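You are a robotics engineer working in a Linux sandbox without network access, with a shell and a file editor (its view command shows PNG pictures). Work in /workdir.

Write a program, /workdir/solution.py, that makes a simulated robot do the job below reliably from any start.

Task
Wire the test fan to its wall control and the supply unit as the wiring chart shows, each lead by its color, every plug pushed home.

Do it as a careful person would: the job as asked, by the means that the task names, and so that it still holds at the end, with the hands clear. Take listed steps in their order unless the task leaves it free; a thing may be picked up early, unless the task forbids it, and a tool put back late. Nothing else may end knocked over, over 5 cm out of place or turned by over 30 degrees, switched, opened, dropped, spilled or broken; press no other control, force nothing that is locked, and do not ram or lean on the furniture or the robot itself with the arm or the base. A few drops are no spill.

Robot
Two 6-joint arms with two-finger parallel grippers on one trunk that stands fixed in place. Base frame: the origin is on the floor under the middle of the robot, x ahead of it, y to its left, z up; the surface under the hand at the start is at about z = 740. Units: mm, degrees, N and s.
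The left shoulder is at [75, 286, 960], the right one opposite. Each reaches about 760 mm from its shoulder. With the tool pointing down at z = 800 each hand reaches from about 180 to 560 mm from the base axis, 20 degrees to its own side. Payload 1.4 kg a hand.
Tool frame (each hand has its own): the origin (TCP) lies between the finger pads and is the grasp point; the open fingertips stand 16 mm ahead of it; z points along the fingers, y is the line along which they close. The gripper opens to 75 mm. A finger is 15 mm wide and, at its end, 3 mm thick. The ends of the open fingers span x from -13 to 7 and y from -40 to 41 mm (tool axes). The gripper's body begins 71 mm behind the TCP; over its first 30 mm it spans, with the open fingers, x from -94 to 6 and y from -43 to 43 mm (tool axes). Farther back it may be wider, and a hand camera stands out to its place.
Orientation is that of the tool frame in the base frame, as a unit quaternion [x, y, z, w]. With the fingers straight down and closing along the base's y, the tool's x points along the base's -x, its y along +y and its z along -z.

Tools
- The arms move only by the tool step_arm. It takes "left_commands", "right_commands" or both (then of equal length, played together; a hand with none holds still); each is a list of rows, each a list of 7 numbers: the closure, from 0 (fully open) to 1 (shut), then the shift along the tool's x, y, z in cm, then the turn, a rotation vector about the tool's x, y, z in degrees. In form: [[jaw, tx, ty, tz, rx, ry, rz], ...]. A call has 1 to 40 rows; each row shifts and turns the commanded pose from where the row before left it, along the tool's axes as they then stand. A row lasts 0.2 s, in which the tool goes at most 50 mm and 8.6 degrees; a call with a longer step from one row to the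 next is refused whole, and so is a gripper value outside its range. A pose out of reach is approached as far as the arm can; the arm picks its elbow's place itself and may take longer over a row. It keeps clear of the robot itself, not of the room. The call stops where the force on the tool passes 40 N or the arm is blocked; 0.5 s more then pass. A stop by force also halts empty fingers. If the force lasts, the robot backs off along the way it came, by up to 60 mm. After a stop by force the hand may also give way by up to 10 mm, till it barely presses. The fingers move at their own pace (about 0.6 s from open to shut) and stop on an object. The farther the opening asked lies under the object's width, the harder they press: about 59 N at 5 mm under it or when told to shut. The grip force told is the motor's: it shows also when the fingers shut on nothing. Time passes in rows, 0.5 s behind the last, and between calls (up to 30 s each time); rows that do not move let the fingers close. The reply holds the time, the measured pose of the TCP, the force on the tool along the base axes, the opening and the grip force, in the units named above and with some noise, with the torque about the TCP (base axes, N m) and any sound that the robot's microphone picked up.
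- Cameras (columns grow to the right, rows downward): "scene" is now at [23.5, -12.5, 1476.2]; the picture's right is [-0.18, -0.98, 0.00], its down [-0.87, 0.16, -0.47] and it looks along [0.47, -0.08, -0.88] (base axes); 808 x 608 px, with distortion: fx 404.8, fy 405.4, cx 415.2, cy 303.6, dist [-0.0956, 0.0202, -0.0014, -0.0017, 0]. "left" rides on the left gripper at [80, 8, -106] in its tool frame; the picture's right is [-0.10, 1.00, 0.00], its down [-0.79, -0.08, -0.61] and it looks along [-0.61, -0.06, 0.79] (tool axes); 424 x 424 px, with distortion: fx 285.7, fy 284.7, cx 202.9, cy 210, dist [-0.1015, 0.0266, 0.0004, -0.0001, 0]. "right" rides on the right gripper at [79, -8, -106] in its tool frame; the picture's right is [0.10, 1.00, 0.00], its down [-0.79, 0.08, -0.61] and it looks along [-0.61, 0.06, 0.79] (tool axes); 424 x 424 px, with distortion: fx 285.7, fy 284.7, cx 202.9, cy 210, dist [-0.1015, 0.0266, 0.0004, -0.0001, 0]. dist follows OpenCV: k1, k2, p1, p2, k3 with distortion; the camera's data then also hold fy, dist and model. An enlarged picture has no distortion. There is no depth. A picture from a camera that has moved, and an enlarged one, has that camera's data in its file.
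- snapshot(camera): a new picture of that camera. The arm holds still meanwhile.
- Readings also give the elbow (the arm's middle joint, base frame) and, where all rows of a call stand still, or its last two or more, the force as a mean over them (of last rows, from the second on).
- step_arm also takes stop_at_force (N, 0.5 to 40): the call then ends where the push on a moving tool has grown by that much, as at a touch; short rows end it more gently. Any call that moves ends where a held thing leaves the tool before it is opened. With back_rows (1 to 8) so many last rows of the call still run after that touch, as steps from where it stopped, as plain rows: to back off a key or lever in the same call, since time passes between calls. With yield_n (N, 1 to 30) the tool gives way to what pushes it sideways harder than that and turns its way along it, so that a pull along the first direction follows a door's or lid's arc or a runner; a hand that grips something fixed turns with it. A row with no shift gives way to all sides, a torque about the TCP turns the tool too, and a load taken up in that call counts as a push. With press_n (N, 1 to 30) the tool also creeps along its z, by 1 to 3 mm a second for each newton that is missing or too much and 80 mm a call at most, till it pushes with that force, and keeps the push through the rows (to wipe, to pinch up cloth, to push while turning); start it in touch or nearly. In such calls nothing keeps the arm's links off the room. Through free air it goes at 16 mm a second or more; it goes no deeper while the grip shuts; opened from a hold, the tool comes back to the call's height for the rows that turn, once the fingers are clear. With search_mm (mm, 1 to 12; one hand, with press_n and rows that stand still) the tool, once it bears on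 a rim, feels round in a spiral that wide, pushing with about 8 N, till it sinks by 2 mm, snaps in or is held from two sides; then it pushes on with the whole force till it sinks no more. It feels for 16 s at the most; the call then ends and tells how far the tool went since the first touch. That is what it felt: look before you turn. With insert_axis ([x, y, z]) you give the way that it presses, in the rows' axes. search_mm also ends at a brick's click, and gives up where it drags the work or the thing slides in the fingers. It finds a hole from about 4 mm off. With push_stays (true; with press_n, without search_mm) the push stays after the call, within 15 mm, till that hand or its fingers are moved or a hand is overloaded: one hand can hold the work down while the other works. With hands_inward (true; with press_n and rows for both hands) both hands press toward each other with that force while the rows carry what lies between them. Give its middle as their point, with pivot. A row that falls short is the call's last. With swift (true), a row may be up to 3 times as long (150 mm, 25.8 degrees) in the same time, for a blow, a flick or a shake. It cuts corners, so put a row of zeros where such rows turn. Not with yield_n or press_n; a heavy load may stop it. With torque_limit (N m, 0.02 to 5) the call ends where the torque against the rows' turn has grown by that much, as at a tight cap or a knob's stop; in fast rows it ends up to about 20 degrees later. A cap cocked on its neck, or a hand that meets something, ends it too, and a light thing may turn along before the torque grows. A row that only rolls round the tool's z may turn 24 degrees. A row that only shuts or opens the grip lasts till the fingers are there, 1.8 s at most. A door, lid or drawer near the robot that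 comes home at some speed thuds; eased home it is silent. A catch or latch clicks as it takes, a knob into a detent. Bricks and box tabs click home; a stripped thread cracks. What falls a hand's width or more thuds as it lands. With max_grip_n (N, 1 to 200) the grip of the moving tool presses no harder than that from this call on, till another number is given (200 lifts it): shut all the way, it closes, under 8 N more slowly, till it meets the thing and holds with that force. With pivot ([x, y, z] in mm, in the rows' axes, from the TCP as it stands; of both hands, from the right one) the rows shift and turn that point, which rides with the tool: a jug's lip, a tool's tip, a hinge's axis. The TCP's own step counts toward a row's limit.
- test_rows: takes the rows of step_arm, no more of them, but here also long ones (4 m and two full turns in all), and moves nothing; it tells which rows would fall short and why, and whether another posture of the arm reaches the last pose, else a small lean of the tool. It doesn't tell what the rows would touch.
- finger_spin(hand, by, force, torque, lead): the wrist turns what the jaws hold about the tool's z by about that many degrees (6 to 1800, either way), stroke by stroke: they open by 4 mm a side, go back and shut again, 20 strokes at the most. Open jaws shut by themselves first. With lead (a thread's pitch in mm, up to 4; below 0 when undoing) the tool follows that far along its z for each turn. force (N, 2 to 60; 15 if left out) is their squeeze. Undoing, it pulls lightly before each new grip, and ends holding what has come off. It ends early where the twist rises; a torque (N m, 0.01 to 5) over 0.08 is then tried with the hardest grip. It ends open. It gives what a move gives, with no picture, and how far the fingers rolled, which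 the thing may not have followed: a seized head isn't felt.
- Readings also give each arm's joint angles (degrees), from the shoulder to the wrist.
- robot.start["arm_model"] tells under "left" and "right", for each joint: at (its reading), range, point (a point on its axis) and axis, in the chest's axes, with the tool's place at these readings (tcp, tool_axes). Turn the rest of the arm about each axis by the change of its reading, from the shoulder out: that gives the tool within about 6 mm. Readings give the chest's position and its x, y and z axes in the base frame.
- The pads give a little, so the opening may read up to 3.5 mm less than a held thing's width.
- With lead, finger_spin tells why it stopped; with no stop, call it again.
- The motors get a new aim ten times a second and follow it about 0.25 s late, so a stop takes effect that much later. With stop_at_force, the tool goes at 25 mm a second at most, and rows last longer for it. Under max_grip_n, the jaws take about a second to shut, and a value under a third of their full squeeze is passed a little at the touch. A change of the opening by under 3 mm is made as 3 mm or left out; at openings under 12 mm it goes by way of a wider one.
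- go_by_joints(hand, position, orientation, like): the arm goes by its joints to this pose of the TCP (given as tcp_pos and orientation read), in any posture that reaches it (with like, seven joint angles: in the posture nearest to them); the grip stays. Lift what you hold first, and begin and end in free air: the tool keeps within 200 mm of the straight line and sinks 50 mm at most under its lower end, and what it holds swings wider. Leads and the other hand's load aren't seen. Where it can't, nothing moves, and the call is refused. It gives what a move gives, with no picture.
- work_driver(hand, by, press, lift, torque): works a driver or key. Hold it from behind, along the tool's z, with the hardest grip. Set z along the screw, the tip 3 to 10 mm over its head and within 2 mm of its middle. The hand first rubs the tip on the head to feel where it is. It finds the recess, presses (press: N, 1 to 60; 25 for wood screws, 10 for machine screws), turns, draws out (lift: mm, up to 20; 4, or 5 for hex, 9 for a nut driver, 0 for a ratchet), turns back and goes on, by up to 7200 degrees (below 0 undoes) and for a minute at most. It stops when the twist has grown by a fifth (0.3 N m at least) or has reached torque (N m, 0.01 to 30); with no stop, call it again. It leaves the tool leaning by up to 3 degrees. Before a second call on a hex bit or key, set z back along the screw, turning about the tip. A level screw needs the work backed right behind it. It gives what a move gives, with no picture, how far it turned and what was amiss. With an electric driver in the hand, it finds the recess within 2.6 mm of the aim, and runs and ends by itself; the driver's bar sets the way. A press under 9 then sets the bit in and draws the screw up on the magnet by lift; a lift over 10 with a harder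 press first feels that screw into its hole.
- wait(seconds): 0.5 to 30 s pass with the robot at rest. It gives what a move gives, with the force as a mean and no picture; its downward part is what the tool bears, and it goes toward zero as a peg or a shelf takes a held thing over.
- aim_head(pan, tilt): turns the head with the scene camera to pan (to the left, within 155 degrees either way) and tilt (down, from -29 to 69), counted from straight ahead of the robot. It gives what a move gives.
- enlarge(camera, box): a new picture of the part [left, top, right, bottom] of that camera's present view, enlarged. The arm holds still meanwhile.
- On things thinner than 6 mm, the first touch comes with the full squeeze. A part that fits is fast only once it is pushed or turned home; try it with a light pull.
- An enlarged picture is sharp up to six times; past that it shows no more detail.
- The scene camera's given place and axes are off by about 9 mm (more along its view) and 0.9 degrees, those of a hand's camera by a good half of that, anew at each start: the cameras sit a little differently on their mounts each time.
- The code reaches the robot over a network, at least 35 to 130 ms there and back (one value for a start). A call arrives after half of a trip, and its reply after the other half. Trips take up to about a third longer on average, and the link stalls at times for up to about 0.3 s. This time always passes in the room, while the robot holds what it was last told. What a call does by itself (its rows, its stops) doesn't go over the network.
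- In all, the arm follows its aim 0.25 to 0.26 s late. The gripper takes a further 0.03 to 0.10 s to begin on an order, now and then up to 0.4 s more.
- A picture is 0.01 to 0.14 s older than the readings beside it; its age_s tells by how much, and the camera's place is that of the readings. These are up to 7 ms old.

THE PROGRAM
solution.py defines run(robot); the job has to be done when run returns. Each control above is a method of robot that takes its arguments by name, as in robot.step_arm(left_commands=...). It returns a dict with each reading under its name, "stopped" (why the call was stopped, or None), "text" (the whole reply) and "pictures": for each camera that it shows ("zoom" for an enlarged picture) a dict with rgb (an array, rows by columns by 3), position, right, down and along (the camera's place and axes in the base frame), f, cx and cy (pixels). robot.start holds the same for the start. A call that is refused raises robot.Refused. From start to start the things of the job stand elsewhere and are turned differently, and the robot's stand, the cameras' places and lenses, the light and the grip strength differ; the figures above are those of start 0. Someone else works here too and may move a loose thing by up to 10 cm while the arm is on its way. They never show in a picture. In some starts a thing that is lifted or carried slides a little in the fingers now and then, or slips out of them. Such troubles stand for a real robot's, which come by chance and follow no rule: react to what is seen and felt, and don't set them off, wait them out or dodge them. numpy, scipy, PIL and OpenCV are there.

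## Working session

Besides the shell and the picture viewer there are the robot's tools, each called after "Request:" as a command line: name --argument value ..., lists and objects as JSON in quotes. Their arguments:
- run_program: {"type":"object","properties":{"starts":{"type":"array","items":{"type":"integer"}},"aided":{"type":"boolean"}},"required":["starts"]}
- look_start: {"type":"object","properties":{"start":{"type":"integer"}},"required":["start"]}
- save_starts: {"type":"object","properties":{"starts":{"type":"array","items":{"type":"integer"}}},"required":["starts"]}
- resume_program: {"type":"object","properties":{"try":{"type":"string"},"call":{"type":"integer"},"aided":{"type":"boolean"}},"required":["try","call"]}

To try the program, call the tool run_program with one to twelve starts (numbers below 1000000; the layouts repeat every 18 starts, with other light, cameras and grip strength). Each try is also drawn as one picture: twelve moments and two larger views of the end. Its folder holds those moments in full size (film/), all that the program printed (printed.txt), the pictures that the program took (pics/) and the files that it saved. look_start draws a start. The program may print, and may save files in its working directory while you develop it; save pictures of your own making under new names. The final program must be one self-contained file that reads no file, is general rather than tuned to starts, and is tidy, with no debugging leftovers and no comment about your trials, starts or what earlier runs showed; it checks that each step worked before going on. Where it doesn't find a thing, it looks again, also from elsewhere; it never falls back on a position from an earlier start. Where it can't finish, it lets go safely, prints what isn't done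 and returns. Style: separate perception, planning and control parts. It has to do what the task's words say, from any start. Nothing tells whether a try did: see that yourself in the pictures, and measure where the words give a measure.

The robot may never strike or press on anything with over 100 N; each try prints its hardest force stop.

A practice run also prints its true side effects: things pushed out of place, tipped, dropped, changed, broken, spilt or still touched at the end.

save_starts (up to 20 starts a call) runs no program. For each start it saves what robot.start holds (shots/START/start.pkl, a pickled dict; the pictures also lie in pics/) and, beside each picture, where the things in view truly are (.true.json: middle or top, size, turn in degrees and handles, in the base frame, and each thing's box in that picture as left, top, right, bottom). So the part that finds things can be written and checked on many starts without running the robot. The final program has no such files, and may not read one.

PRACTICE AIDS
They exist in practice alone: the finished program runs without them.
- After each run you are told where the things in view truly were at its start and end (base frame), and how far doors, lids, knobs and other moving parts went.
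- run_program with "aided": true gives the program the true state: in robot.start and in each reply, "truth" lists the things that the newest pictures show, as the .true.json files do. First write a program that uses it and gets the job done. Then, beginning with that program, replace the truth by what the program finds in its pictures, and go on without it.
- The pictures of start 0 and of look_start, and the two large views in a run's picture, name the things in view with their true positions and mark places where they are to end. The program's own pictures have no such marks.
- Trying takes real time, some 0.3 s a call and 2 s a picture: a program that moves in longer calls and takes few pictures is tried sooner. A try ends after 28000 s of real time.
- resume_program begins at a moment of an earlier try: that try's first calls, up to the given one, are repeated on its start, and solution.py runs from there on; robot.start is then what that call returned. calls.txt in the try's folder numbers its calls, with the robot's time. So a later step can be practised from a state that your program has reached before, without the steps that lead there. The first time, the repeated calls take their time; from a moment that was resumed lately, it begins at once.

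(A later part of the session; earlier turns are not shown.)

```bash
cd /workdir && cat src/p4_leads* src/p9_job*
```

```text
MAP_SCALE = 1.5  # pixels a millimetre


def top_view(views):
    """One view straight down on the bench, put together from views taken from one place."""
    eye = views[0].pose[:3, 3]
    places = grid(np.arange(UNIT_DEPTH + 40, BENCH_FRONT - 30, -1 / MAP_SCALE),
                  np.arange(BENCH_LEFT + 30, BENCH_RIGHT - 10, -1 / MAP_SCALE), [0])[:, :, 0]
    total, weights = 0, 1e-6
    for view in views:
        pixels = view.project(places)
        weight = np.clip(np.minimum(pixels, view.size - 1 - pixels).min(-1, keepdims=True), 0, 60)
        total, weights = total + weight * sampled(view.rgb, pixels), weights + weight
    cy, cx, _ = (places[0, 0] - eye) * MAP_SCALE
    return View(dict(rgb=np.uint8(np.rint(total / weights)), f=MAP_SCALE * eye[2], cx=cx, cy=cy,
                     position=eye, right=-Y, down=-X, along=-Z))


@dataclass
class Lead:
    """A lead as it lies: its cord, and at each end the plug (None if unseen) or the socket it sits in."""
    colour: str
    cord: np.ndarray
    plugs: tuple = (None, None)
    sockets: tuple = (None, None)

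    @property
    def loose(self):
        return [end for end in (0, 1) if self.sockets[end] is None]

    @property
    def marks(self):
        """Points all over what of it lies on the bench."""
        body = grid(np.arange(-1, -BODY_LENGTH, -CORD_STEP), (-3.5, 3.5), [0]).reshape(-1, 3)
        pin = np.outer((0.5, 1), X * PIN_LENGTH)
        return np.concatenate([self.cord] + [moved(plug, [*body, *pin]) for plug in self.plugs if plug is not None])


def arc_lengths(path):
    return np.r_[0, np.cumsum(length(np.diff(path, axis=0)))]


class LeadFinder:
    """Finds the plugs and the cord of one lead in a top view, by the lead's tint.

    Worths are in millimetres of cord seen. Where the bench doesn't show, the cord may go on unseen.
    """
    BENDS = np.array([0, 6, -6, 14, -14, 26, -26, 45, -45])
    TRAILS_KEPT = 400

    def __init__(self, view, colour, tint, bench_shows, known_plugs):
        self.view, self.colour, self.tint = view, colour, tint
        self.vacant = view.beside(plug_solid(plug, 3) for plug in known_plugs)
        cover = blurred(tint, 1.2 * MAP_SCALE)
        self.gains = 0.4 + 0.6 * cover - ramp(cover, 0.4, 0.15) * (0.6 + 2 * np.float32(bench_shows))

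    def lying_plug(self, middle, yaw):
        """The plug near this place and heading that best has the tint and the outline of one: (worth, pose)."""
        _, plug = search_plug(self.view, self.tint, middle, 4, 1, yaw + np.arange(-8, 9, 4))
        changes = grid(np.arange(-9, 9.1), np.arange(-4.5, 4.6, 0.75), [0], [0], np.arange(-9, 10, 3)).reshape(-1, 5)
        middles = moved(plug, PLUG_PIVOT + changes[:, :3] + level_way(changes[:, 4]) * BODY_LENGTH / 4)
        worths = (200 * plug_scores(self.view, self.tint, middles, heading(plug[:3, 0]) + changes[:, 4])
                  + 7.5 * edge_scores(self.view, self.view.beside([]), plug, changes, 1.5, PLUG_SILHOUETTE))
        return worths.max() - {"white": 150, "black": 190}.get(self.colour, 220), changed_plug(plug, changes[worths.argmax()])

    def lying_plugs(self):
        """(worth, pose) of what may be a lying plug, each way round, best first."""
        view, thickness, plugs = self.view, blurred(self.tint, 4 * MAP_SCALE), []
        while len(plugs) < 36 and thickness.max() > 0.25:
            pixel = cv2.minMaxLoc(thickness)[3]
            cv2.circle(thickness, pixel, int(16 * MAP_SCALE), 0, -1)
            _, rough = search_plug(view, self.tint, view.at_height(pixel, BODY_RADIUS)[0], 10, 2.5, np.arange(0, 360, 10))
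            plugs += [self.lying_plug(body_middle(rough), heading(rough[:3, 0]) + flip) for flip in (0, 180)]
        return sorted(((worth, plug) for worth, plug in plugs
                       if worth > 0 and sampled(self.vacant, view.project(body_middle(plug))) > 0.5), key=lambda plug: -plug[0])

    def tail(self, plug):
        """Where on the bench a plug's cord seems to begin."""
        return self.view.at_height(self.view.project(moved(plug, PLUG_TAIL)), CORD_RADIUS)[0]

    def trails(self, start, yaws):
        """The best smooth trails from a place, as they grow step by step: (worths, points, headings at their ends)."""
        worths, trails, yaws = np.zeros(len(yaws)), np.tile(start, (len(yaws), 1, 1)), np.array(yaws)
        while trails.shape[1] * CORD_STEP < CORD_LENGTHS[self.colour] + 30:
            yaws = (yaws[:, None] + self.BENDS).ravel()
            parents = np.arange(len(yaws)) // len(self.BENDS)
            places = trails[parents, -1] + CORD_STEP * level_way(yaws)
            gains = CORD_STEP * sampled(self.gains, self.view.project(places))
            retraced = (np.abs((trails[:, :-4] - trails[:, -1:]) @ (1, 1j, 0)) < 9).any(1)
            worths = (worths[:, None] - (self.BENDS / 16) ** 2).ravel() + np.where(retraced[parents], np.minimum(gains, -1), gains)
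            order = np.argsort(-worths)
            _, firsts = np.unique((places[:, :2] // 2.5 @ (1e5, 1e2) + yaws % 360 // 15)[order], return_index=True)
            kept = order[np.sort(firsts)[:self.TRAILS_KEPT]]
            worths, trails, yaws = worths[kept], np.hstack([trails[parents[kept]], places[kept, None]]), yaws[kept]
            yield worths, trails, yaws

    def follow(self, start, yaws, plugs):
        """Follow the cord from a place to one of these plugs, or as far as it shows: (worth, cord, the plug there)."""
        ends, tails = [], [self.tail(plug) for _, plug in plugs]
        for worths, trails, yaws in self.trails(start, yaws):
            ends.append((worths[0], trails[0].copy(), None))
            missing = CORD_LENGTHS[self.colour] - trails.shape[1] * CORD_STEP
            for tail, (worth, plug) in zip(tails, plugs):
                totals = (worths + worth + 30 - over(missing, 30) / 2 - over(-missing) - (length(trails[:, -1] - tail) / 2) ** 2
                          - (wrapped(yaws - heading(plug[:3, 0])) / 12) ** 2)
                ends.append((totals.max(), trails[totals.argmax()].copy(), plug))
        return max(ends, key=lambda end: end[0])

    def raised(self, cord, seated_ends):
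        """The cord as it truly runs: from a socket it comes down to the bench in a long arch."""
        arcs, eye = arc_lengths(cord), self.view.pose[:3, 3]
        heights = np.interp(np.min([arcs + np.inf, arcs, arcs[-1] - arcs][:seated_ends + 1], 0), *CORD_ARCH)
        return eye + (cord - eye) * ((eye[2] - heights) / (eye[2] - CORD_RADIUS))[:, None]

    def find(self, sockets):
        """The lead, which sits in these sockets; None if it doesn't show."""
        seated = [(1e3, shift(SOCKETS[socket])) for socket in sockets]
        plugs, ways = seated[1:] or self.lying_plugs(), []
        for worth, first in seated[:1] or plugs[:4]:
            more, cord, last = self.follow(self.tail(first), [heading(-first[:3, 0])], plugs)
            ways.append((worth + more, cord, first, last))
        if not ways:
            middle = self.view.at_height(cv2.minMaxLoc(blurred(self.tint, 8 * MAP_SCALE) * self.tint)[3], CORD_RADIUS)[0]
            _, cord, _ = self.follow(middle, range(0, 360, 15), [])
            ways.append((*self.follow(cord[-1], range(0, 360, 15), []), None))
        worth, cord, *ends = max(ways, key=lambda way: way[0])
        if CORD_STEP * sampled(self.tint, self.view.project(cord)).sum() < 50:
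            return None
        cord = self.raised(ndimage.gaussian_filter1d(cord, 1.5, axis=0, mode="nearest"), len(sockets))
        ends[:len(sockets)] = [None] * len(sockets)
        return Lead(self.colour, cord, tuple(ends), (*sockets, None, None)[:2])


def find_leads(view, unhidden, filled):
    """The leads in a top view; filled gives the colour in each socket that holds a plug."""
    bare = bare_bench(view) * unhidden * view.rgb.any(2)
    shades, leads = tints(view.rgb, bare > 0.5, MAP_SCALE), []
    plugs = [shift(SOCKETS[socket]) for socket in filled]
    for colour in shades:  # black comes last, as the other plugs' shadows look like its own plugs
        others = np.max([shades[other] for other in shades if other != colour], 0)
        finder = LeadFinder(view, colour, shades[colour] * bare, bare * (1 - others), plugs)
        lead = finder.find([socket for socket in filled if filled[socket] == colour])
        if lead is not None:
            leads.append(lead)
            plugs += [plug for plug in lead.plugs if plug is not None]
    return leads


def sight_leads(view, free, leads, colour, spot, reach):
    """By what way the leads around a spot lie off their mapped places, as a hand camera sees them.

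    None if the lead of this colour isn't there.
    """
    shades = tints(view.rgb, (free * bare_bench(view)) > 0.5, view.pixels_per_mm(spot))
    span = np.linspace(-reach, reach, 41)
    ways, covers = grid(span, span, [0]).reshape(-1, 3), {}
    for lead in leads:
        weights = np.exp(-0.5 * (length(lead.marks - spot) / (reach + 5)) ** 2)
        pixels = view.project(lead.marks + ways[:, None])
        shows = view.contains(pixels) * sampled(free, pixels)
        shade = blurred(shades[lead.colour], 1.2 * view.pixels_per_mm(spot))
        covers[lead.colour] = (shows * (sampled(shade, pixels) - 0.3)) @ weights * CORD_STEP / (2.5 * (reach + 5))
    best = np.argmax(covers[colour] + sum(covers.values()) - 0.2 * (length(ways) / reach) ** 2)
    return ways[best] if covers[colour][best] > 0.05 else None


# ======================================================================================
# Job
# ======================================================================================

class Job:
    """Looks at the bench, does the best next action, and so on till every plug is home."""
    MOST_ACTIONS = 60
    HEAD_AIMS = ((0, 55), (-45, 55), (45, 55), (0, 35))
    SEEN_HOME, SEEN_OUT = 0.0, 3.0  # gaps up to which a plug looks home, without and with a snap heard

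    def __init__(self, robot):
        self.link = Link(robot)
        self.arms = {hand: Arm(self.link, hand) for hand in HANDS}
        self.scene, self.leads, self.gaps, self.snapped = None, [], {}, set()
        self.oriented, self.history = set(), History()

    @property
    def room(self):
        return Room(self.gaps)

    @property
    def undone(self):
        return [socket for socket in range(len(SOCKETS)) if self.gaps.get(socket) != 0]

    def plugs_beside(self, socket=None):
        return [shift(SOCKETS[other] - X * gap) for other, gap in self.gaps.items() if other != socket]

    def close_up(self, centre, half):
        return View(self.link.picture("scene", self.scene.box_around(box_corners(centre, half))), self.scene.pose)

    def find_bench(self, first_aim=None):
        """Place the scene camera in the bench frame; gives the base's pose there."""
        for aim in (first_aim, *self.HEAD_AIMS):
            if aim:
                self.link.call("aim_head", pan=aim[0], tilt=aim[1])
            self.scene = View(self.link.picture("scene"))
            for guess in guess_benches(self.scene):
                self.scene.pose = inverse(guess) @ self.scene.given_pose
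                correction = confirm_bench(self.close_up(SOCKETS.mean(0), (30, 300, 60)))
                if correction is not None:
                    self.scene.pose = correction @ self.scene.pose
                    bench = guess @ inverse(correction)
                    return inverse(level_pose((*bench[:2, 3], BENCH_TOP), heading(bench[:3, 0])))
        raise Trouble("the units with their sockets don't show anywhere")

    def check_sockets(self):
        """See which sockets hold a plug, and by what gap each plug stands out.

        A plug that wasn't heard to snap in counts as home only once it has had a second push.
        """
        self.gaps = {}
        for sockets in UNIT_SOCKETS:
            view = self.close_up(SOCKETS[sockets].mean(0) - X * 20, (40, 100, 10))
            for socket in sockets:
                gap = socket_gap(view, socket)
                if gap is not None:
                    pushed = self.history.tried[PushHome, socket]
                    home = gap <= self.SEEN_OUT if socket in self.snapped else gap <= self.SEEN_HOME and pushed
                    self.gaps[socket] = 0 if home else max(gap, 0.5)
        self.snapped -= set(self.undone)

    def survey(self):
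        """See, with both arms parked, how the plugs sit and the leads lie."""
        self.check_sockets()
        view = top_view([self.close_up((-100, y, 0), (200, 175, 1)) for y in (70, -250, -570)])
        hands = [moved(arm.pose, hand_outline(FULL_OPENING)) for arm in self.arms.values()]
        body = moved(self.scene.pose @ inverse(self.scene.given_pose), box_corners(Z * ROBOT_BODY[2], (*ROBOT_BODY[:2] + 18, 1)))
        self.leads = find_leads(view, view.beside([body, *hands]), {socket: WIRING[socket] for socket in self.gaps})

    def next_action(self):
        """The best action whose whole route the robot holds to be in reach; None if there is none."""
        calibrations = {hand: arm.calibration for hand, arm in self.arms.items() if hand in self.oriented}
        planner = Planner(calibrations, WIRING, self.leads, self.gaps, self.history)
        for action in planner.actions():
            route = planner.whole_route(action)
            if route is not None and self.arms[action.hand].reaches(route):
                return action
        return None

    def orient(self, arm):
        """Let an arm learn from several views of the sockets how its readings are off."""
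        arm.set_opening(FULL_OPENING)
        for pose in self.room.outlooks(arm.calibration):
            if arm.reaches(self.room.route(arm.calibration, arm.pose, pose)[0]):
                arm.travel(self.room, pose)
                if not arm.mount_known:
                    arm.measure_mount(View(self.link.picture(arm.hand)))
                if take_bearings(arm, self.plugs_beside(), 19 if arm.hand in self.oriented else 75):
                    self.oriented.add(arm.hand)

    def seen_before(self, heel):
        """Whether the lead still lies where it was missed, so that nobody has moved it and the map is sure."""
        return self.history.missed(heel[:3, 3]) > 0

    def relay(self, arm, action):
        arm.set_opening(action.opening)
        arm.travel(self.room, HOVER @ action.taken)
        try:
            found = take_lead(arm, action.colour, action.taken, self.leads, self.seen_before(action.taken))
            arm.move(shift(Z * 35) @ arm.pose, speed=12)
            lay_down(arm, self.room, found @ action.laid)
        finally:
            arm.open_to(action.opening)
        for socket, colour in enumerate(WIRING):
            self.history.tried[PlugIn, socket] *= colour != action.colour

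    def plug_in(self, arm, action):
        (above, taken), (before, _) = action.stations
        others = self.plugs_beside(action.socket)
        arm.set_opening(PLUG_OPENING)
        arm.travel(self.room, above)
        held = take_plug(arm, action.colour, action.plug, self.seen_before(taken))
        if action.back:
            arm.move(shift(Z * 5) @ arm.pose, shift(Z * 5 - action.back * action.plug[:3, 0]) @ arm.pose, speed=7)
        arm.move(HOVER @ arm.pose, speed=14)
        insertion = Insertion(arm, action.socket, action.roll, others, held)
        for _ in range(3):
            arm.carry(self.room, before)
            take_bearings(arm, [*others, arm.pose @ inverse(PLUG_GRASP)], 16)
            insertion.line_up()
            if insertion.attempt(insertion.approach, insertion.feel_for_hole, insertion.press_home):
                return self.leave_plug(arm, action, insertion)
        raise Trouble(f"the {action.colour} plug doesn't go into its socket")

    def push_home(self, arm, action):
        """A plug that jams time after time may have a cord behind it; it is taken out for a fresh start."""
        (before, _), = action.stations
        arm.set_opening(RELEASE_OPENING)
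        arm.travel(self.room, before)
        take_bearings(arm, self.plugs_beside(), 16)
        insertion = Insertion(arm, action.socket, action.roll, self.plugs_beside(action.socket))
        with reported(f"At socket {action.socket + 1}"):
            insertion.take_hold(action.gap)
            insertion.attempt(insertion.press_home)
            jammed = not insertion.snapped and action.gap >= self.SEEN_OUT
            if jammed and self.history.tried[PushHome, action.socket] % 3 == 2 and insertion.pull_out():
                return
        self.leave_plug(arm, action, insertion)

    def leave_plug(self, arm, action, insertion):
        if insertion.snapped:
            self.snapped.add(action.socket)
        arm.open_to(RELEASE_OPENING)
        arm.move(arm.pose @ OFF_PLUG, speed=7)

    def withdraw(self, arm):
        """Lay down what the hand still holds, and park the arm."""
        if arm.closure == 1:
            with reported("While laying a plug down"):
                if arm.opening > THINNEST_HOLD and arm.pose[2, 3] > 20:
                    arm.move(shift((-25, 0, 15)) @ arm.pose, speed=10)
                    spot = np.clip(arm.pose[:3, 3], (BENCH_FRONT + 100, -550, BODY_RADIUS), (-90, 100, BODY_RADIUS))
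                    lay_down(arm, self.room, level_pose(spot, heading(arm.pose[:3, 2])) @ PLUG_GRASP)
        for _ in range(3):
            with reported("While lifting the hand"):
                if arm.opening < CORD_OPENING - 2:
                    arm.open_to(RELEASE_OPENING)
                x, _, z = arm.pose[:3, 3]
                if z < (150 if x > -60 else 45):
                    arm.move((STAND_OFF if x > -60 and z > 20 else HOVER) @ arm.pose, speed=15)
            with reported("While parking"):
                return arm.park(self.room)
        raise Trouble(f"the {arm.hand} arm can't be drawn back")

    def do(self, action):
        arm, (_, taken) = self.arms[action.hand], action.stations[0]
        self.history.note(action)
        try:
            {PlugIn: self.plug_in, PushHome: self.push_home, Relay: self.relay}[type(action)](arm, action)
        except Trouble as trouble:
            print(f"With the {action.colour} lead: {trouble}.")
            self.history.misses.append(taken[:3, 3])
        finally:
            self.withdraw(arm)

    def work(self):
        for arm in reversed(self.arms.values()):
            arm.move(*arm.calibration.joint_path(arm.pose, arm.calibration.pose_at(PARKED)))
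        base = self.find_bench()
        for arm in self.arms.values():
            arm.calibration.base = base
            with reported("While taking bearings"):
                self.orient(arm)
            self.withdraw(arm)
        pan = self.link.reading["head pan, tilt"][0]
        other_aims = [(pan - 25, 55), (pan + 25, 55), (pan, 68)]
        self.survey()
        for _ in range(self.MOST_ACTIONS):
            if not self.undone:
                return
            action = self.next_action()
            if action is not None:
                self.do(action)
            elif other_aims:
                self.find_bench(other_aims.pop())
            else:
                raise Trouble("no way shows to get at the remaining plugs")
            self.survey()


def run(robot):
    job = Job(robot)
    with reported("Giving up"):
        job.work()
    for socket in job.undone:
        print(f"Not done: no {WIRING[socket]} plug is home in socket {socket + 1} from the left.")
    if not job.undone:
        print("All ten plugs are home.")
```

```bash
cd /workdir && cat src/p7_control* src/p8_skills*
```

```text
# ======================================================================================
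# Control
# ======================================================================================

class Trouble(Exception):
    """A step didn't work out."""


@contextmanager
def reported(occasion):
    """Tell of a trouble and go on."""
    try:
        yield
    except Trouble as trouble:
        print(f"{occasion}: {trouble}.")


class Link:
    """The robot, with its latest readings and a count of the snaps that it has heard."""

    def __init__(self, robot):
        self.robot, self.reading, self.snaps = robot, robot.start, 0

    def call(self, control, **arguments):
        try:
            reply = getattr(self.robot, control)(**arguments)
        except self.robot.Refused as refusal:
            raise Trouble(f"the robot refused {control}: {refusal}") from refusal
        if "left_tcp_pos" in reply:
            self.reading = reply
        self.snaps += "snap" in str(reply.get("heard"))
        return reply

    def picture(self, camera, box=None):
        if box is None:
            return self.call("snapshot", camera=camera)["pictures"][camera]
        return self.call("enlarge", camera=camera, box=box)["pictures"]["zoom"]


class Arm:
    """One arm with its gripper and camera. Poses are the heel's true ones, in the bench frame."""
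    MOST_ROWS = 40
    HELD_BACK = 25.0  # a lag that friction alone doesn't cause

    def __init__(self, link, hand):
        self.link, self.hand = link, hand
        self.kinematics = Kinematics(link.robot.start, hand)
        self.calibration = Calibration(self.kinematics)
        self.command, self.command_known, self.closure = self.reading, True, 0.0
        self.lens = View(link.robot.start["pictures"][hand])
        self.mount, self.mount_known = inverse(self.reading) @ self.lens.given_pose, False
        self.measure_mount(self.lens)

    @property
    def reading(self):
        position, orientation = (self.link.reading[f"{self.hand}_{name}"] for name in ("tcp_pos", "orientation"))
        return pose_of(position, Rotation.from_quat(orientation).as_matrix()) @ shift(HEEL)

    @property
    def pose(self):
        return self.calibration.true_pose(self.reading)

    @property
    def aim(self):
        return self.calibration.true_pose(self.command)

    @property
    def lag(self):
        """How far the command lies beyond the reading, along the bench's axes."""
        return self.calibration.base[:3, :3] @ (self.command - self.reading)[:3, 3]

    @property
    def opening(self):
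        return self.link.reading[f"{self.hand}_width"]

    def measure_mount(self, view):
        """Find where the camera sits on the hand, from a picture that shows the fingers well."""
        view.pose = self.mount
        mount = fit_camera_mount(view, self.opening)
        if mount is not None:
            self.mount, self.mount_known = mount, True

    def look(self, around=None):
        """A new view of the hand camera, enlarged around these points, and its mask of the fingers."""
        self.lens.pose = self.pose @ self.mount
        box = None if around is None else self.lens.box_around(around)
        view = View(self.link.picture(self.hand, box), self.lens.pose)
        return view, beside_fingers(view, self.pose, self.opening)

    def rows(self, commands):
        tcps = [pose @ shift(-HEEL) for pose in [self.command, *commands]]
        steps = [inverse(before) @ after for before, after in zip(tcps, tcps[1:])]
        return {f"{self.hand}_commands": [np.r_[self.closure, step[:3, 3] / 10, turn_of(step)].tolist()
                                          for step in steps]}

    def reaches(self, poses):
        """Whether the robot itself holds these poses to be in reach, one after the other."""
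        picks = np.unique(np.linspace(0, len(poses) - 1, self.MOST_ROWS).round().astype(int))
        commands = [self.calibration.reading_for(poses[k]) for k in picks]
        return "fall short" not in self.link.call("test_rows", **self.rows(commands))["text"]

    def send(self, commands):
        """Play commands, one a row; they are poses as the motors would read them."""
        for first in range(0, len(commands), self.MOST_ROWS):
            part = commands[first:first + self.MOST_ROWS]
            reply = self.link.call("step_arm", **self.rows(part))
            if reply["stopped"] or "out of reach" in reply["text"]:
                self.command, self.command_known = self.reading, False
                raise Trouble(f"the {self.hand} arm didn't get there: {reply['stopped'] or 'out of reach'}")
            self.command = part[-1]

    def move(self, *poses, speed=30.0):
        """Go through the poses in straight lines, at so many millimetres a row."""
        commands = [self.command]
        for pose in poses:
            commands += straight_path(commands[-1], self.calibration.reading_for(pose), speed, 7.0)
        self.send(commands[1:])

    def move_by(self, way, speed=4.0):
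        """Shift the command, so that the lead it has against the joints' friction is kept."""
        goal = shift(way @ self.calibration.base[:3, :3]) @ self.command
        self.send(straight_path(self.command, goal, speed, 7.0))

    def travel(self, room, goal):
        poses, _ = room.route(self.calibration, self.aim, goal)
        self.move(*poses, speed=40)

    def carry(self, room, goal):
        """Take a lead to a pose in short stages; where it comes taut, go one stage back."""
        poses, _ = room.route(self.calibration, self.aim, goal, carrying=True)
        for first in range(0, len(poses), 3):
            slack = self.aim
            self.move(*poses[first:first + 3], speed=22)
            if length(self.lag) > self.HELD_BACK:
                self.move(slack, speed=22)
                raise Trouble("the cord has come taut")

    def park(self, room):
        """Draw the arm back out of the view and out of the other arm's way."""
        self.calibration.passing[:] = 0
        parked = self.calibration.pose_at(PARKED)
        with suppress(Trouble):
            self.travel(room, parked)
        if not self.command_known:
            command = self.calibration.reading_for(parked)
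            tcp = command @ shift(-HEEL)
            reply = self.link.call("go_by_joints", hand=self.hand, position=tcp[:3, 3].tolist(),
                                   orientation=Rotation.from_matrix(tcp[:3, :3]).as_quat().tolist(),
                                   like=np.insert(PARKED, 2, 0).tolist())
            if reply["stopped"]:
                self.command = self.reading
                raise Trouble(f"the {self.hand} arm didn't get back: {reply['stopped']}")
            self.command, self.command_known = command, True

    def settle(self, pose, tolerance):
        """Go to a pose nearby and make up for what the joints' friction holds back."""
        self.move(pose, speed=10)
        for _ in range(3):
            miss = pose[:3, 3] - self.pose[:3, 3]
            if length(miss) > tolerance and length(self.lag + miss) < self.HELD_BACK:
                self.move_by(0.8 * miss)

    def push(self, pose, force, point):
        """Hold a pose while this point of the heel frame pushes with a force."""
        goal = self.kinematics.pushing(self.calibration.reading_for(pose), force @ self.calibration.base[:3, :3], point)
        self.send(straight_path(self.command, goal, 20, 5, at_least=2))

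    def ease_off(self):
        """Take a push back, in two stages, as the arm straightens out."""
        for share in (0.7, 1.0):
            path = straight_path(self.command, self.reading, 20, 5, at_least=2)
            self.send(path[:int(np.ceil(share * len(path)))])

    def set_opening(self, opening):
        """The opening to take up in the next move."""
        self.closure = 1 - opening / FULL_OPENING

    def open_to(self, opening):
        self.set_opening(opening)
        self.send([self.command] * 2)


PLUG_WIDTHS, THINNEST_HOLD = (8.5, 12.3), 0.4  # what the gripper reads on a plug alone, and at least on a cord
SEEN_WELL, SEEN_ROUGHLY = (0.4, 0.1, 0.1, 0.3, 0.3, 0.3), (0.5, 0.5, 0.5, 0.3, 1.0, 0.3)
AT_PLUG, AT_CORD = (4, 4, 1, 1e3, 1e3, 1e3), (12, 12, 1.5, 1e3, 1e3, 1e3)
STRADDLED, GRIPPED = (10, 3.5, 2.5, 5, 2.5), (8, 0.5, 2.5, 6, 1.5)  # how far a plug may be off its place in the hand


def take_bearings(arm, plugs, reach):
    """Learn from the sockets in view, beside these plugs, where the hand truly is; tells whether they showed."""
    view, free = arm.look()
    correction = find_sockets(view, free * view.beside(map(plug_solid, plugs)), reach)
    if correction is not None:
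        arm.calibration.learn(arm.reading, correction @ arm.pose, SEEN_ROUGHLY)
    return correction is not None


def touch_down(arm, height):
    """Lower the hand from about this height over the bench till its fingertips rest on it."""
    arm.move_by(-Z * (height + arm.lag[2] + 3))
    for _ in range(9):
        before = arm.pose[2, 3]
        arm.move_by(-Z * 2.5)
        if arm.lag[2] < -6 and before - arm.pose[2, 3] < 1.0:
            return
    raise Trouble("the fingertips don't meet the bench")


def learn_place(arm, heel, spread):
    """Take in that the hand has got to the place of this planned pose, unless the lead has been moved since."""
    if length((arm.pose - heel)[:3, 3] * (1, 1, 2)) < 16:
        arm.calibration.learn(arm.reading, pose_of(heel[:3, 3], arm.pose[:3, :3]), spread)


def look_in_hand(arm):
    """A close view, in the heel frame, of what is between the fingers, and its mask of them."""
    view, _ = arm.look(box_corners(body_middle(arm.pose @ inverse(PLUG_GRASP)), (24, 15, 15)))
    view.pose = arm.mount
    return view, beside_fingers(view, np.eye(4), arm.opening, 0.2)


def plug_in_hand(looks, spread):
    plug = fit_plug_in_hand(looks, inverse(PLUG_GRASP), spread)
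    if plug is None:
        raise Trouble("no plug shows between the fingers")
    return plug


def off_grasp(plug):
    """How far a plug in the heel frame lies ahead of, left of and above its place in the grasp."""
    return moved(PLUG_GRASP @ plug, PLUG_PIVOT) - PLUG_PIVOT


def take_plug(arm, colour, mapped, sure):
    """From over a lying plug, take it in the grasp for plugging in; if the map is sure, even unseen.

    The hand's camera looks along the plug, so in that direction the map counts unless it is far off.
    Gives how the plug lay between the open fingers, in the heel frame.
    """
    plug = mapped
    for height, reach, swing, far_off in ((55, 34, 24, 13), (24, 16, 8, 25)):
        arm.move(shift(Z * height) @ plug @ PLUG_GRASP, speed=20)
        seen = sight_plug(*arm.look(box_corners(body_middle(plug), (reach + 25, reach + 25, 15))), colour, plug, reach, swing)
        if seen is not None:
            along = (plug - seen)[:3, 3] @ seen[:3, 0]
            plug = seen @ shift(X * along * (abs(along) < far_off))
        elif plug is mapped and not sure:
            raise Trouble(f"the {colour} plug isn't where it was seen")
    goal = plug @ PLUG_GRASP
    for tolerance in (2.5, 3.0, 4.0, 5.0):
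        arm.settle(shift(Z * 7) @ goal, 1.5)
        touch_down(arm, 7)
        straddled = plug_in_hand([look_in_hand(arm)], STRADDLED)
        ahead, left, above = off_grasp(straddled)
        if abs(ahead) < tolerance and above > -2.8:
            break
        goal = pose_of(arm.pose[:3, 3] + plug[:3, :3] @ (0.8 * ahead, left, min(above, 0)), goal[:3, :3])
        arm.move_by(Z * 14, speed=7)
        if above < -2.8:  # a fingertip stands on a cord
            arm.set_opening(RELEASE_OPENING)
    else:
        raise Trouble(f"the fingers don't get down beside the {colour} plug")
    arm.open_to(0)
    if not PLUG_WIDTHS[0] < arm.opening < PLUG_WIDTHS[1]:
        raise Trouble(f"the fingers didn't close on the {colour} plug alone")
    learn_place(arm, mapped @ PLUG_GRASP, AT_PLUG)
    return straddled


def take_lead(arm, colour, heel, leads, sure):
    """From over a lead, take it as planned; gives the shift between the plan and what the hand found."""
    found = np.eye(4)
    for height, reach, needed in ((55, 30, not sure), (18, 10, False)):
        arm.move(shift(Z * height) @ found @ heel, speed=20)
        view, free = arm.look(box_corners((found @ heel)[:3, 3], (2 * reach + 20, 2 * reach + 20, 10)))
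        view.pose = inverse(found) @ view.pose
        way = sight_leads(view, free, leads, colour, heel[:3, 3], reach)
        if way is not None:
            found = found @ shift(way)
        elif needed:
            raise Trouble(f"the {colour} lead isn't where it was seen")
    arm.settle(shift(Z * 12) @ found @ heel, 1.5)
    touch_down(arm, 7)
    arm.open_to(0)
    if arm.opening < THINNEST_HOLD:
        raise Trouble(f"the fingers missed the {colour} lead")
    learn_place(arm, heel, AT_CORD)
    return shift((arm.pose - heel)[:3, 3])


def lay_down(arm, room, heel):
    """Carry what the hand holds to this pose on the bench, or as far as it goes; don't press on cords that lie there."""
    with reported("While carrying a lead"):
        arm.carry(room, HOVER @ heel)
    low = shift(Z * (heel[2, 3] + 5 - arm.aim[2, 3])) @ arm.aim
    if room.clearance(arm.calibration, low, CORD_OPENING) > -2:
        arm.move(shift(Z * 9) @ low, speed=14)
        arm.settle(low, 2.0)


class Insertion:
    """Putting the plug in an arm's hand into a socket, watched by that hand's camera.

    Places, ways and forces are given in the frame of the plug's seat.
    """
    AIMS = ((0, 0), (0, 2.2), (0, -2.2), (2.2, 0), (-2.2, 0), (0, 4), (0, -4))
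    FEELING_FORCE, FIRM, SURELY_IN = 4.5, 22.0, 6.0
    PUSHES = (9, 12, 15, 18, 20, 22, 24, 26, 28, 30, 32, 32, 32, 32)

    def __init__(self, arm, socket, roll, other_plugs, plug=inverse(PLUG_GRASP)):
        self.arm, self.socket, self.seat, self.other_plugs = arm, socket, seat(socket, roll), other_plugs
        self.plug, self.snaps = plug, arm.link.snaps

    @property
    def snapped(self):
        return self.arm.link.snaps > self.snaps

    def on_axis(self, x):
        """Where a point of the plug's axis is."""
        return moved(inverse(self.seat) @ self.arm.pose @ self.plug, X * x)

    @property
    def tip(self):
        return self.on_axis(PIN_LENGTH)

    @property
    def sight(self):
        """The way from the camera to the pin's tip, for a millimetre into the socket."""
        way = moved(inverse(self.plug), self.arm.mount[:3, 3]) - X * PIN_LENGTH
        return way / way[0]

    @property
    def spot(self):
        """The place on the unit's face that the pin's tip covers in the camera's view."""
        return self.tip - self.sight * self.tip[0]

    def pose_with_tip(self, tip):
        return self.seat @ shift(tip - X * PIN_LENGTH) @ inverse(self.plug)

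    def push(self, tip, force):
        self.arm.push(self.pose_with_tip(tip), self.seat[:3, :3] @ force, moved(self.plug, X * PIN_LENGTH))

    def watch(self):
        """Correct the hand's pose by the rings around the socket."""
        arm, sockets = self.arm, sockets_around(self.socket)
        if arm.opening < PLUG_WIDTHS[0]:
            raise Trouble("the plug slipped out of the fingers")
        view, free = arm.look(np.concatenate([box_corners(centre, (1, 15, 15)) for centre in SOCKETS[sockets]]))
        free *= view.beside(map(plug_solid, [arm.pose @ self.plug, *self.other_plugs]))
        correction = track_sockets(view, free, sockets)
        if correction is not None:
            arm.calibration.learn(arm.reading, correction @ arm.pose, SEEN_WELL, lasting=False)

    def line_up(self):
        """Bring the plug before the socket. Two looks against different backgrounds tell how it sits in the hand.

        A shadow's edge may pass for the plug's rim, so where they differ on its pitch, the earlier pitch decides.
        """
        looks, earlier = [look_in_hand(self.arm)], self.plug
        self.plug = plug_in_hand(looks, GRIPPED)
        self.arm.move(self.pose_with_tip(-19 * self.sight), self.pose_with_tip(-14 * self.sight), speed=8)
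        fits = self.plug, plug_in_hand([*looks, look_in_hand(self.arm)], GRIPPED)
        first, second = (abs(turn_of(inverse(earlier) @ fit)[1]) for fit in fits)
        self.plug = fits[0 if first + 1 < second else 1]

    def take_hold(self, gap):
        """Grip the plug that stands out of the socket by this gap."""
        plug = self.seat @ shift(-X * gap)
        self.arm.settle(plug @ PLUG_GRASP @ OFF_PLUG, 1.5)
        take_bearings(self.arm, [plug, *self.other_plugs], 8)
        self.arm.settle(plug @ PLUG_GRASP, 1.0)
        self.arm.open_to(0)
        self.watch()
        self.plug = inverse(self.arm.pose) @ plug

    def approach(self):
        """Bring the pin to the socket along the camera's line of sight, where its distance doesn't matter."""
        depths = [-np.inf] * 2
        for _ in range(24):
            self.watch()
            depths.append(self.tip[0])
            if self.tip[0] > 14 or (self.tip[0] > -8 and self.arm.lag[0] > 5 and depths[-1] - depths[-3] < 1.5):
                self.plug = self.plug @ shift(self.sight * (np.clip(self.tip[0], -1, 4.5) - self.tip[0]))
                return
            advance = 3.5 if self.tip[0] < -8 else 2.2 if length(self.spot) < 1.5 else 0.7
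            self.arm.move_by(self.seat[:3, :3] @ (advance * self.sight - 0.7 * self.spot))
        raise Trouble("the pin doesn't reach the socket")

    def feel_for_hole(self):
        """Steer the pin over the ring under a light push, till it sinks or is held from the sides."""
        touched, aims, sideways = self.tip[0], [np.r_[0, aim] for aim in self.AIMS], 0.6
        for _ in range(24):
            before, way = self.spot, aims[0] - self.spot
            if self.tip[0] > 3 and length(way) < 2:
                return
            self.push(self.tip + way, X * self.FEELING_FORCE + sideways * unit(way))
            self.watch()
            if self.tip[0] > min(self.SURELY_IN, touched + 4.5) or sideways > 3.5:
                return
            if (aims[0] - self.spot) @ unit(way) < 0.5:
                aims, sideways = aims[1:], max(0.6, sideways - 0.6)
            elif (self.spot - before) @ unit(way) < 0.5:
                sideways += 0.6
            if not aims:
                break
        raise Trouble("the pin doesn't find the hole")

    def press_home(self):
        """Push harder and harder, steering the plug's rear into line, till it snaps in; then seat it firmly."""
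        steering = np.zeros(3)
        for force in self.PUSHES:
            self.push(X * (self.tip[0] + 4), X * force + steering)
            if self.snapped:
                return self.push(X * (self.tip[0] + 4), X * np.clip(self.FIRM, force + 2, force + 5) + steering)
            self.watch()
            if force >= self.FIRM and self.tip[0] > PIN_LENGTH - 0.3:
                return
            if force >= 15 and self.tip[0] < 4.5 + over(length(self.tip[1:]), 2):
                raise Trouble("the pin isn't in the hole")
            astray = self.on_axis(PLUG_GRASP[0, 3]) * (0, 1, 1)
            steering = np.clip(steering - 0.6 * over(length(astray), 0.7) * unit(astray), -5, 5)
        raise Trouble("the plug doesn't snap in")

    def pull_out(self):
        """Pull harder and harder till the socket lets the plug go; tells whether it did."""
        for force in (self.FEELING_FORCE, *self.PUSHES[:5]):
            if self.tip[0] > -5:
                self.push(X * (self.tip[0] - 4), -X * force)
        self.arm.ease_off()
        return self.tip[0] < 0

    def attempt(self, *steps):
        """Go through these steps and ease off; tells whether the socket now holds the plug against a light pull."""
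        with reported(f"At socket {self.socket + 1}"):
            for step in steps:
                step()
        self.arm.ease_off()
        if self.snapped:
            return True
        self.watch()
        depth = self.tip[0]
        if not self.SURELY_IN + 2 < depth < PIN_LENGTH + 3:
            self.arm.move_by(-X * 20)
            self.arm.ease_off()
        return self.tip[0] > depth - 8
```

```bash
cd /workdir && cat exp/cross.py && cat dev2.py && cat mk.sh mkr.sh exp/short.py && sed -n 1,60p src/p3_things.py
```

```text
def crossings(view,leads):
    bare=bare_bench(view)*view.rgb.any(2); shades=tints(view.rgb,bare>.5,MAP_SCALE)
    shades['black']=shades['black']*(1-np.max([shades[c] for c in shades if c!='black'],0))
    out=[]
    def fine(l):
        a=arc_lengths(l.cord); c=np.column_stack([np.interp(np.arange(0,a[-1]),a,x) for x in l.cord.T])
        return view.project(np.concatenate([c]+[moved(p,grid(np.arange(-41,0),[0],[0]).reshape(-1,3)) for p in l.plugs if p is not None]))
    F=[fine(l) for l in leads]
    for i,a in enumerate(leads):
        for j,b in enumerate(leads[:i]):
            d,k=cKDTree(F[j]).query(F[i]); lab,n=ndimage.label(d<1.5*MAP_SCALE)
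            for m in range(1,n+1):
                px=(F[i][lab==m]+F[j][k[lab==m]])/2
                out.append((a.colour,b.colour,px.mean(0),float((sampled(shades[a.colour],px)-sampled(shades[b.colour],px)).mean()),len(px)))
    return out
import sys,glob,os,pickle,json,time; sys.path.insert(0,"/workdir")
for _f in sorted(glob.glob('/workdir/src/p*.py')): exec(compile(open(_f).read(),_f,'exec'))
from PIL import Image
from tools import montage
np.set_printoptions(precision=2,suppress=True,linewidth=170)
def loadd(f):
    f=f.replace('.png','').replace('.json','')
    d=json.load(open(f+'.json')); d['rgb']=np.array(Image.open(f+'.png').convert('RGB')); return d
def rpose(r,h): return pose_of(r[h+'_tcp_pos'],Rotation.from_quat(r[h+'_orientation']).as_matrix())
def dots(im,px,col,r=0):
    for p in np.reshape(px,(-1,2)):
        if r: cv2.circle(im,(int(round(p[0])),int(round(p[1]))),r,col,1)
        elif 0<=round(p[0])<im.shape[1] and 0<=round(p[1])<im.shape[0]: im[int(round(p[1])),int(round(p[0]))]=col
def oldlog(d):
    L=pickle.load(open(d+'/log.pkl','rb')); fs=[f for f in sorted(glob.glob(d+'/pics/*.png')) if '/000_' not in f]; r=None;k=0
    for i,(n,kw,rep,cmd) in enumerate(L):
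        if 'left_tcp_pos' in rep: r=rep
        if n in('snapshot','enlarge'): yield fs[k],kw['camera'],r,cmd; k+=1
if os.path.exists('/workdir/pics/m.png'): os.remove('/workdir/pics/m.png')
def mount_of(s,h):
    st=pickle.load(open(f'/workdir/shots/{s}/start.pkl','rb'))
    v=View(st['pictures'][h]); v.pose=inverse(rpose(st,h)@shift(HEEL))@v.given_pose
    return fit_camera_mount(v,st[h+'_width'])
def up(v,k=2,gain=1):
    return cv2.resize(np.clip(v.rgb*float(gain),0,255).astype(np.uint8),None,fx=k,fy=k,interpolation=cv2.INTER_CUBIC)
class Replay:
    """plays a logged run back to the program"""
    class Refused(Exception): pass
    class End(BaseException): pass
    def __init__(s,d,stop=None):
        s.d=d; s.L=pickle.load(open(d+'/log.pkl','rb')); s.i=0; s.stop=stop
        if os.path.exists(d+'/start.pkl'): s.start=pickle.load(open(d+'/start.pkl','rb'))
        else: s.start=pickle.load(open('/workdir/shots/%s/start.pkl'%d.split('start')[-1],'rb'))
        s.fs=[f for f in sorted(glob.glob(d+'/pics/*.png'),key=lambda f:int(os.path.basename(f).split('_')[0])) if '/000_' not in f]; s.k=0
    def __getattr__(s,name):
        def f(**k):
            if s.i>=len(s.L) or s.i==s.stop: raise Replay.End()
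            n,kw,rep,_=s.L[s.i]; s.i+=1
            if n!=name: print('replay diverges at',s.i,n,name); raise Replay.End()
            if rep is None: raise s.Refused('logged refusal')
            rep=dict(rep)
            if n in('snapshot','enlarge'):
                s.file=s.fs[s.k]; s.k+=1
                rep['pictures']={c:dict(d,rgb=np.array(Image.open(s.file).convert('RGB'))) for c,d in rep['pictures'].items()}
            return rep
        return f
COL=dict(green=(0,255,0),white=(255,0,255),black=(255,255,0),red=(0,255,255),blue=(255,128,0))
def draw_leads(v,leads,im=None):
    im=v.rgb.copy() if im is None else im
    for l in leads:
        dots(im,v.project(l.cord[::2]),COL[l.colour],1)
        for e in l.loose:
            if l.plugs[e] is not None: a,b=np.int32(v.project(moved(l.plugs[e],[(-30,0,0),(14,0,0)]))); cv2.arrowedLine(im,tuple(a),tuple(b),COL[l.colour],2,tipLength=.3)
            else: dots(im,v.project(l.cord[-e]),COL[l.colour],14)
    return im
def describe(a):
    n=type(a).__name__
    if n=='Relay': return '%s %s %s at %s op %d lean %s by %s yaw %.0f'%(n,a.hand,a.colour,a.taken[:2,3].round(),a.opening,np.degrees(np.arcsin(a.taken[2,:2])).round(),(a.laid-a.taken)[:2,3].round(),turn_of(a.laid@inverse(a.taken))[2])
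    return '%s %s %s ->%d roll %d'%(n,a.hand,a.colour,a.socket,a.roll)+(' from %s %.0f'%(a.plug[:2,3].round(),heading(a.plug[:3,0])) if n=='PlugIn' else '')

def sub(f,a,b):
    f=glob.glob('/workdir/src/'+f+'*')[0]; s=open(f).read(); assert s.count(a)==1,(f,a,s.count(a)); open(f,'w').write(s.replace(a,b))
def cases(name,runs='0*'):
    for f in sorted(glob.glob('/workdir/runs/%s/cases.pkl'%(runs.replace('_','_start') if '_' in runs else runs+'_*'))):
        d=os.path.dirname(f); fs=[x for x in sorted(glob.glob(d+'/pics/*.png'),key=lambda f:int(os.path.basename(f).split('_')[0])) if '/000_' not in x]
        for c in pickle.load(open(f,'rb')):
            if c['name']==name and c['k']<len(fs): yield dict(c,file=fs[c['k']],dir=d,id=os.path.basename(d).replace('start','')+':%d'%c['n'])
def view_of(c): return View(loadd(c['file']),c['pose'].copy()),np.float32(cv2.imdecode(c['free'],0)/255)
def label(im,t,s=.6): cv2.putText(im,t,(3,int(28*s)),0,s,(0,0,0),3); cv2.putText(im,t,(3,int(28*s)),0,s,(255,255,0),1); return im

def planner_at(name,refind=False):
    d,k=name.split(':'); d='/workdir/runs/'+d.replace('_','_start'); S=pickle.load(open(d+'/surveys.pkl','rb')); s=S[int(k)]
    p=s if 'base' in s else S[int(k)-1]; st=pickle.load(open(d+'/start.pkl','rb'))
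    arms={h:Calibration(Kinematics(st,h)) for h in HANDS if p['steady'][h].any()}
    for h,a in arms.items(): a.base=p['base']; a.steady=p['steady'][h]
    leads=[Lead(*l) for l in s['leads']]; gaps={x:0 for l in leads for x in l.sockets if x is not None}
    v=View(dict(s['cam'],rgb=cv2.imdecode(s['jpg'],1)))
    if refind: leads=find_leads(v,v.beside([]),{x:WIRING[x] for x in gaps})
    return Planner(arms,WIRING,leads,gaps,History()),v

def surv(name):
    s=pickle.load(open('/workdir/surv/%s.pkl'%name,'rb')); v=View(dict(s['cam'],rgb=cv2.imdecode(s['png'],1)))
    return s,v,v.beside(s['hide'])
def surv_names(pat='*'): return sorted(os.path.basename(f)[:-4] for f in glob.glob('/workdir/surv/%s.pkl'%pat))
def crop(v,p,im=None,r=45,k=2):
    im=v.rgb if im is None else im
    return cv2.resize(cv2.getRectSubPix(im,(2*r,2*r),tuple(map(float,v.project(p)))),None,fx=k,fy=k,interpolation=cv2.INTER_CUBIC)
def scatter(xs,ys,cs,title,rx=150,ry=50,gx=50,gy=25):
    im=np.full((300,440,3),255,np.uint8); P=lambda x,y:(int(220+np.clip(x/rx,-1,1)*215),int(150-np.clip(y/ry,-1,1)*145))
    for x in np.arange(-rx,rx+1,gx): cv2.line(im,P(x,-ry),P(x,ry),(0,0,0) if x==0 else (210,210,210))
    for y in np.arange(-ry,ry+1,gy): cv2.line(im,P(-rx,y),P(rx,y),(0,0,0) if y==0 else (210,210,210))
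    for x,y,c in zip(xs,ys,cs): cv2.circle(im,P(x,y),3,(220,0,0) if c else (0,0,220),-1)
    return label(im,title)
#!/bin/sh
# mk.sh [final]: build solution.py
cd /workdir; if [ "$1" = final ]; then cat src/p*.py > solution.py; else cat src/p*.py exp/logger.py exp/hooks.py $1 > solution.py; fi; python3 -m py_compile solution.py; python3 -m pyflakes solution.py 2>/dev/null
#!/bin/sh
# mkr.sh 020_109 N: build for resume_program with N actions
cd /workdir; ./mk.sh exp/resume.py
python3 - $1 $2 >> solution.py <<'EOP'
import pickle,sys,json
m=pickle.load(open('runs/%s/start.pkl'%sys.argv[1].replace('_','_start'),'rb'))['arm_model']
print('_MODEL=%r\nJob.MOST_ACTIONS=%s'%(json.loads(json.dumps(m,default=lambda a:a.tolist())),sys.argv[2]))
EOP
python3 -m py_compile solution.py
Job.MOST_ACTIONS=34
def fitted_bench(sockets, fit):
    """The pose that turns coordinates of the assumed bench frame into those of the real one."""
    return inverse(nudge(fit.values[:6], SOCKETS[sockets].mean(0)))


def rings_seen(fit):
    """For each socket of a ring fit, the share of its rim that was found."""
    return fit.found.reshape(-1, len(RING_WAYS)).mean(1)


def sockets_around(socket):
    return np.flatnonzero(length(SOCKETS - SOCKETS[socket]) < 125)


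def find_sockets(view, free, reach):
    """From a whole picture of a hand camera, the correction of its pose; None if unsure.

    In a wide search nearly all rings must show, lest each be taken for its neighbour.
    """
    sockets = np.flatnonzero(view.contains(view.project(SOCKETS), -1.5 * reach))
    if len(sockets) < 2:
        return None
    spread = np.repeat((0.5, 0.15), 3) * min(reach, 55)
    changes = grid(np.linspace(-1, 1, 7), [0], [0], np.linspace(-1, 1, 7), [0], (-0.6, 0, 0.6)).reshape(-1, 6) * spread
    fit = fit_rings(view, sockets, free, search_rings(view, sockets, free, reach, changes), spread)
    sure = np.sum(rings_seen(fit) > 0.4) >= 2 and fit.support > (0.85 if reach > 20 else 0.5)
    return fitted_bench(sockets, fit) if sure else None


def track_sockets(view, free, sockets):
    """The small correction of a hand camera's pose that these sockets' rings ask for; None if unsure."""
    start = search_rings(view, sockets, free, 9, np.outer((0, -3, 3), np.eye(6)[0]))
    fit = fit_rings(view, sockets, free, start, [2, 4, 4, 0.5, 0.3, 0.3])
    return fitted_bench(sockets, fit) if rings_seen(fit).sum() > 0.7 and fit.support > 0.5 else None


def guess_benches(view, count=3):
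    """Likely poses of the bench in the base frame, from the supply unit's yellow label."""
    cell = 4.0
    places = grid(np.arange(0, 1100, cell), np.arange(-800, 800, cell), [BENCH_TOP + UNIT_HEIGHT])[:, :, 0]
    pixels = view.project(places)
    red, green, blue = np.moveaxis(sampled(blurred(view.log, 1.0), pixels), -1, 0)
    yellow = np.minimum(red, green) - blue
    offsets = grid(np.arange(-18, 19), np.arange(-18, 19), [0])[:, :, 0] * cell
    yaws, scores = np.arange(-90, 90, 3), []
    for yaw in yaws:
        deep, wide, _ = np.moveaxis(moved(turn(-Z * yaw), offsets), -1, 0)
        in_deep, in_wide = np.abs(deep) < LABEL_SIZE[1] / 2, np.abs(wide) < LABEL_SIZE[0] / 2
        parts = [in_deep & in_wide]
        parts += [in_wide & (np.abs(side * deep - LABEL_SIZE[1] / 2 - 6) < 5) for side in (1, -1)]
        parts += [in_deep & (np.abs(side * wide - LABEL_SIZE[0] / 2 - 7) < 6) for side in (1, -1)]
        inside, *rims = [cv2.filter2D(yellow, -1, np.float32(part / part.sum())) for part in parts]
        scores.append(inside - (np.max(rims, 0) + np.mean(rims, 0)) / 2)
    best, guesses = np.max(scores, 0) * view.contains(pixels), []
    for _ in range(count):
        at = np.unravel_index(best.argmax(), best.shape)
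        yaw = yaws[np.argmax([score[at] for score in scores])]
        yaw += 180 * (abs(wrapped(yaw - heading(places[at]))) > 90)
        guesses.append(level_pose(places[at], yaw) @ shift(-LABEL_CENTRE))
        best[length(places - places[at]) < 80] = 0
```

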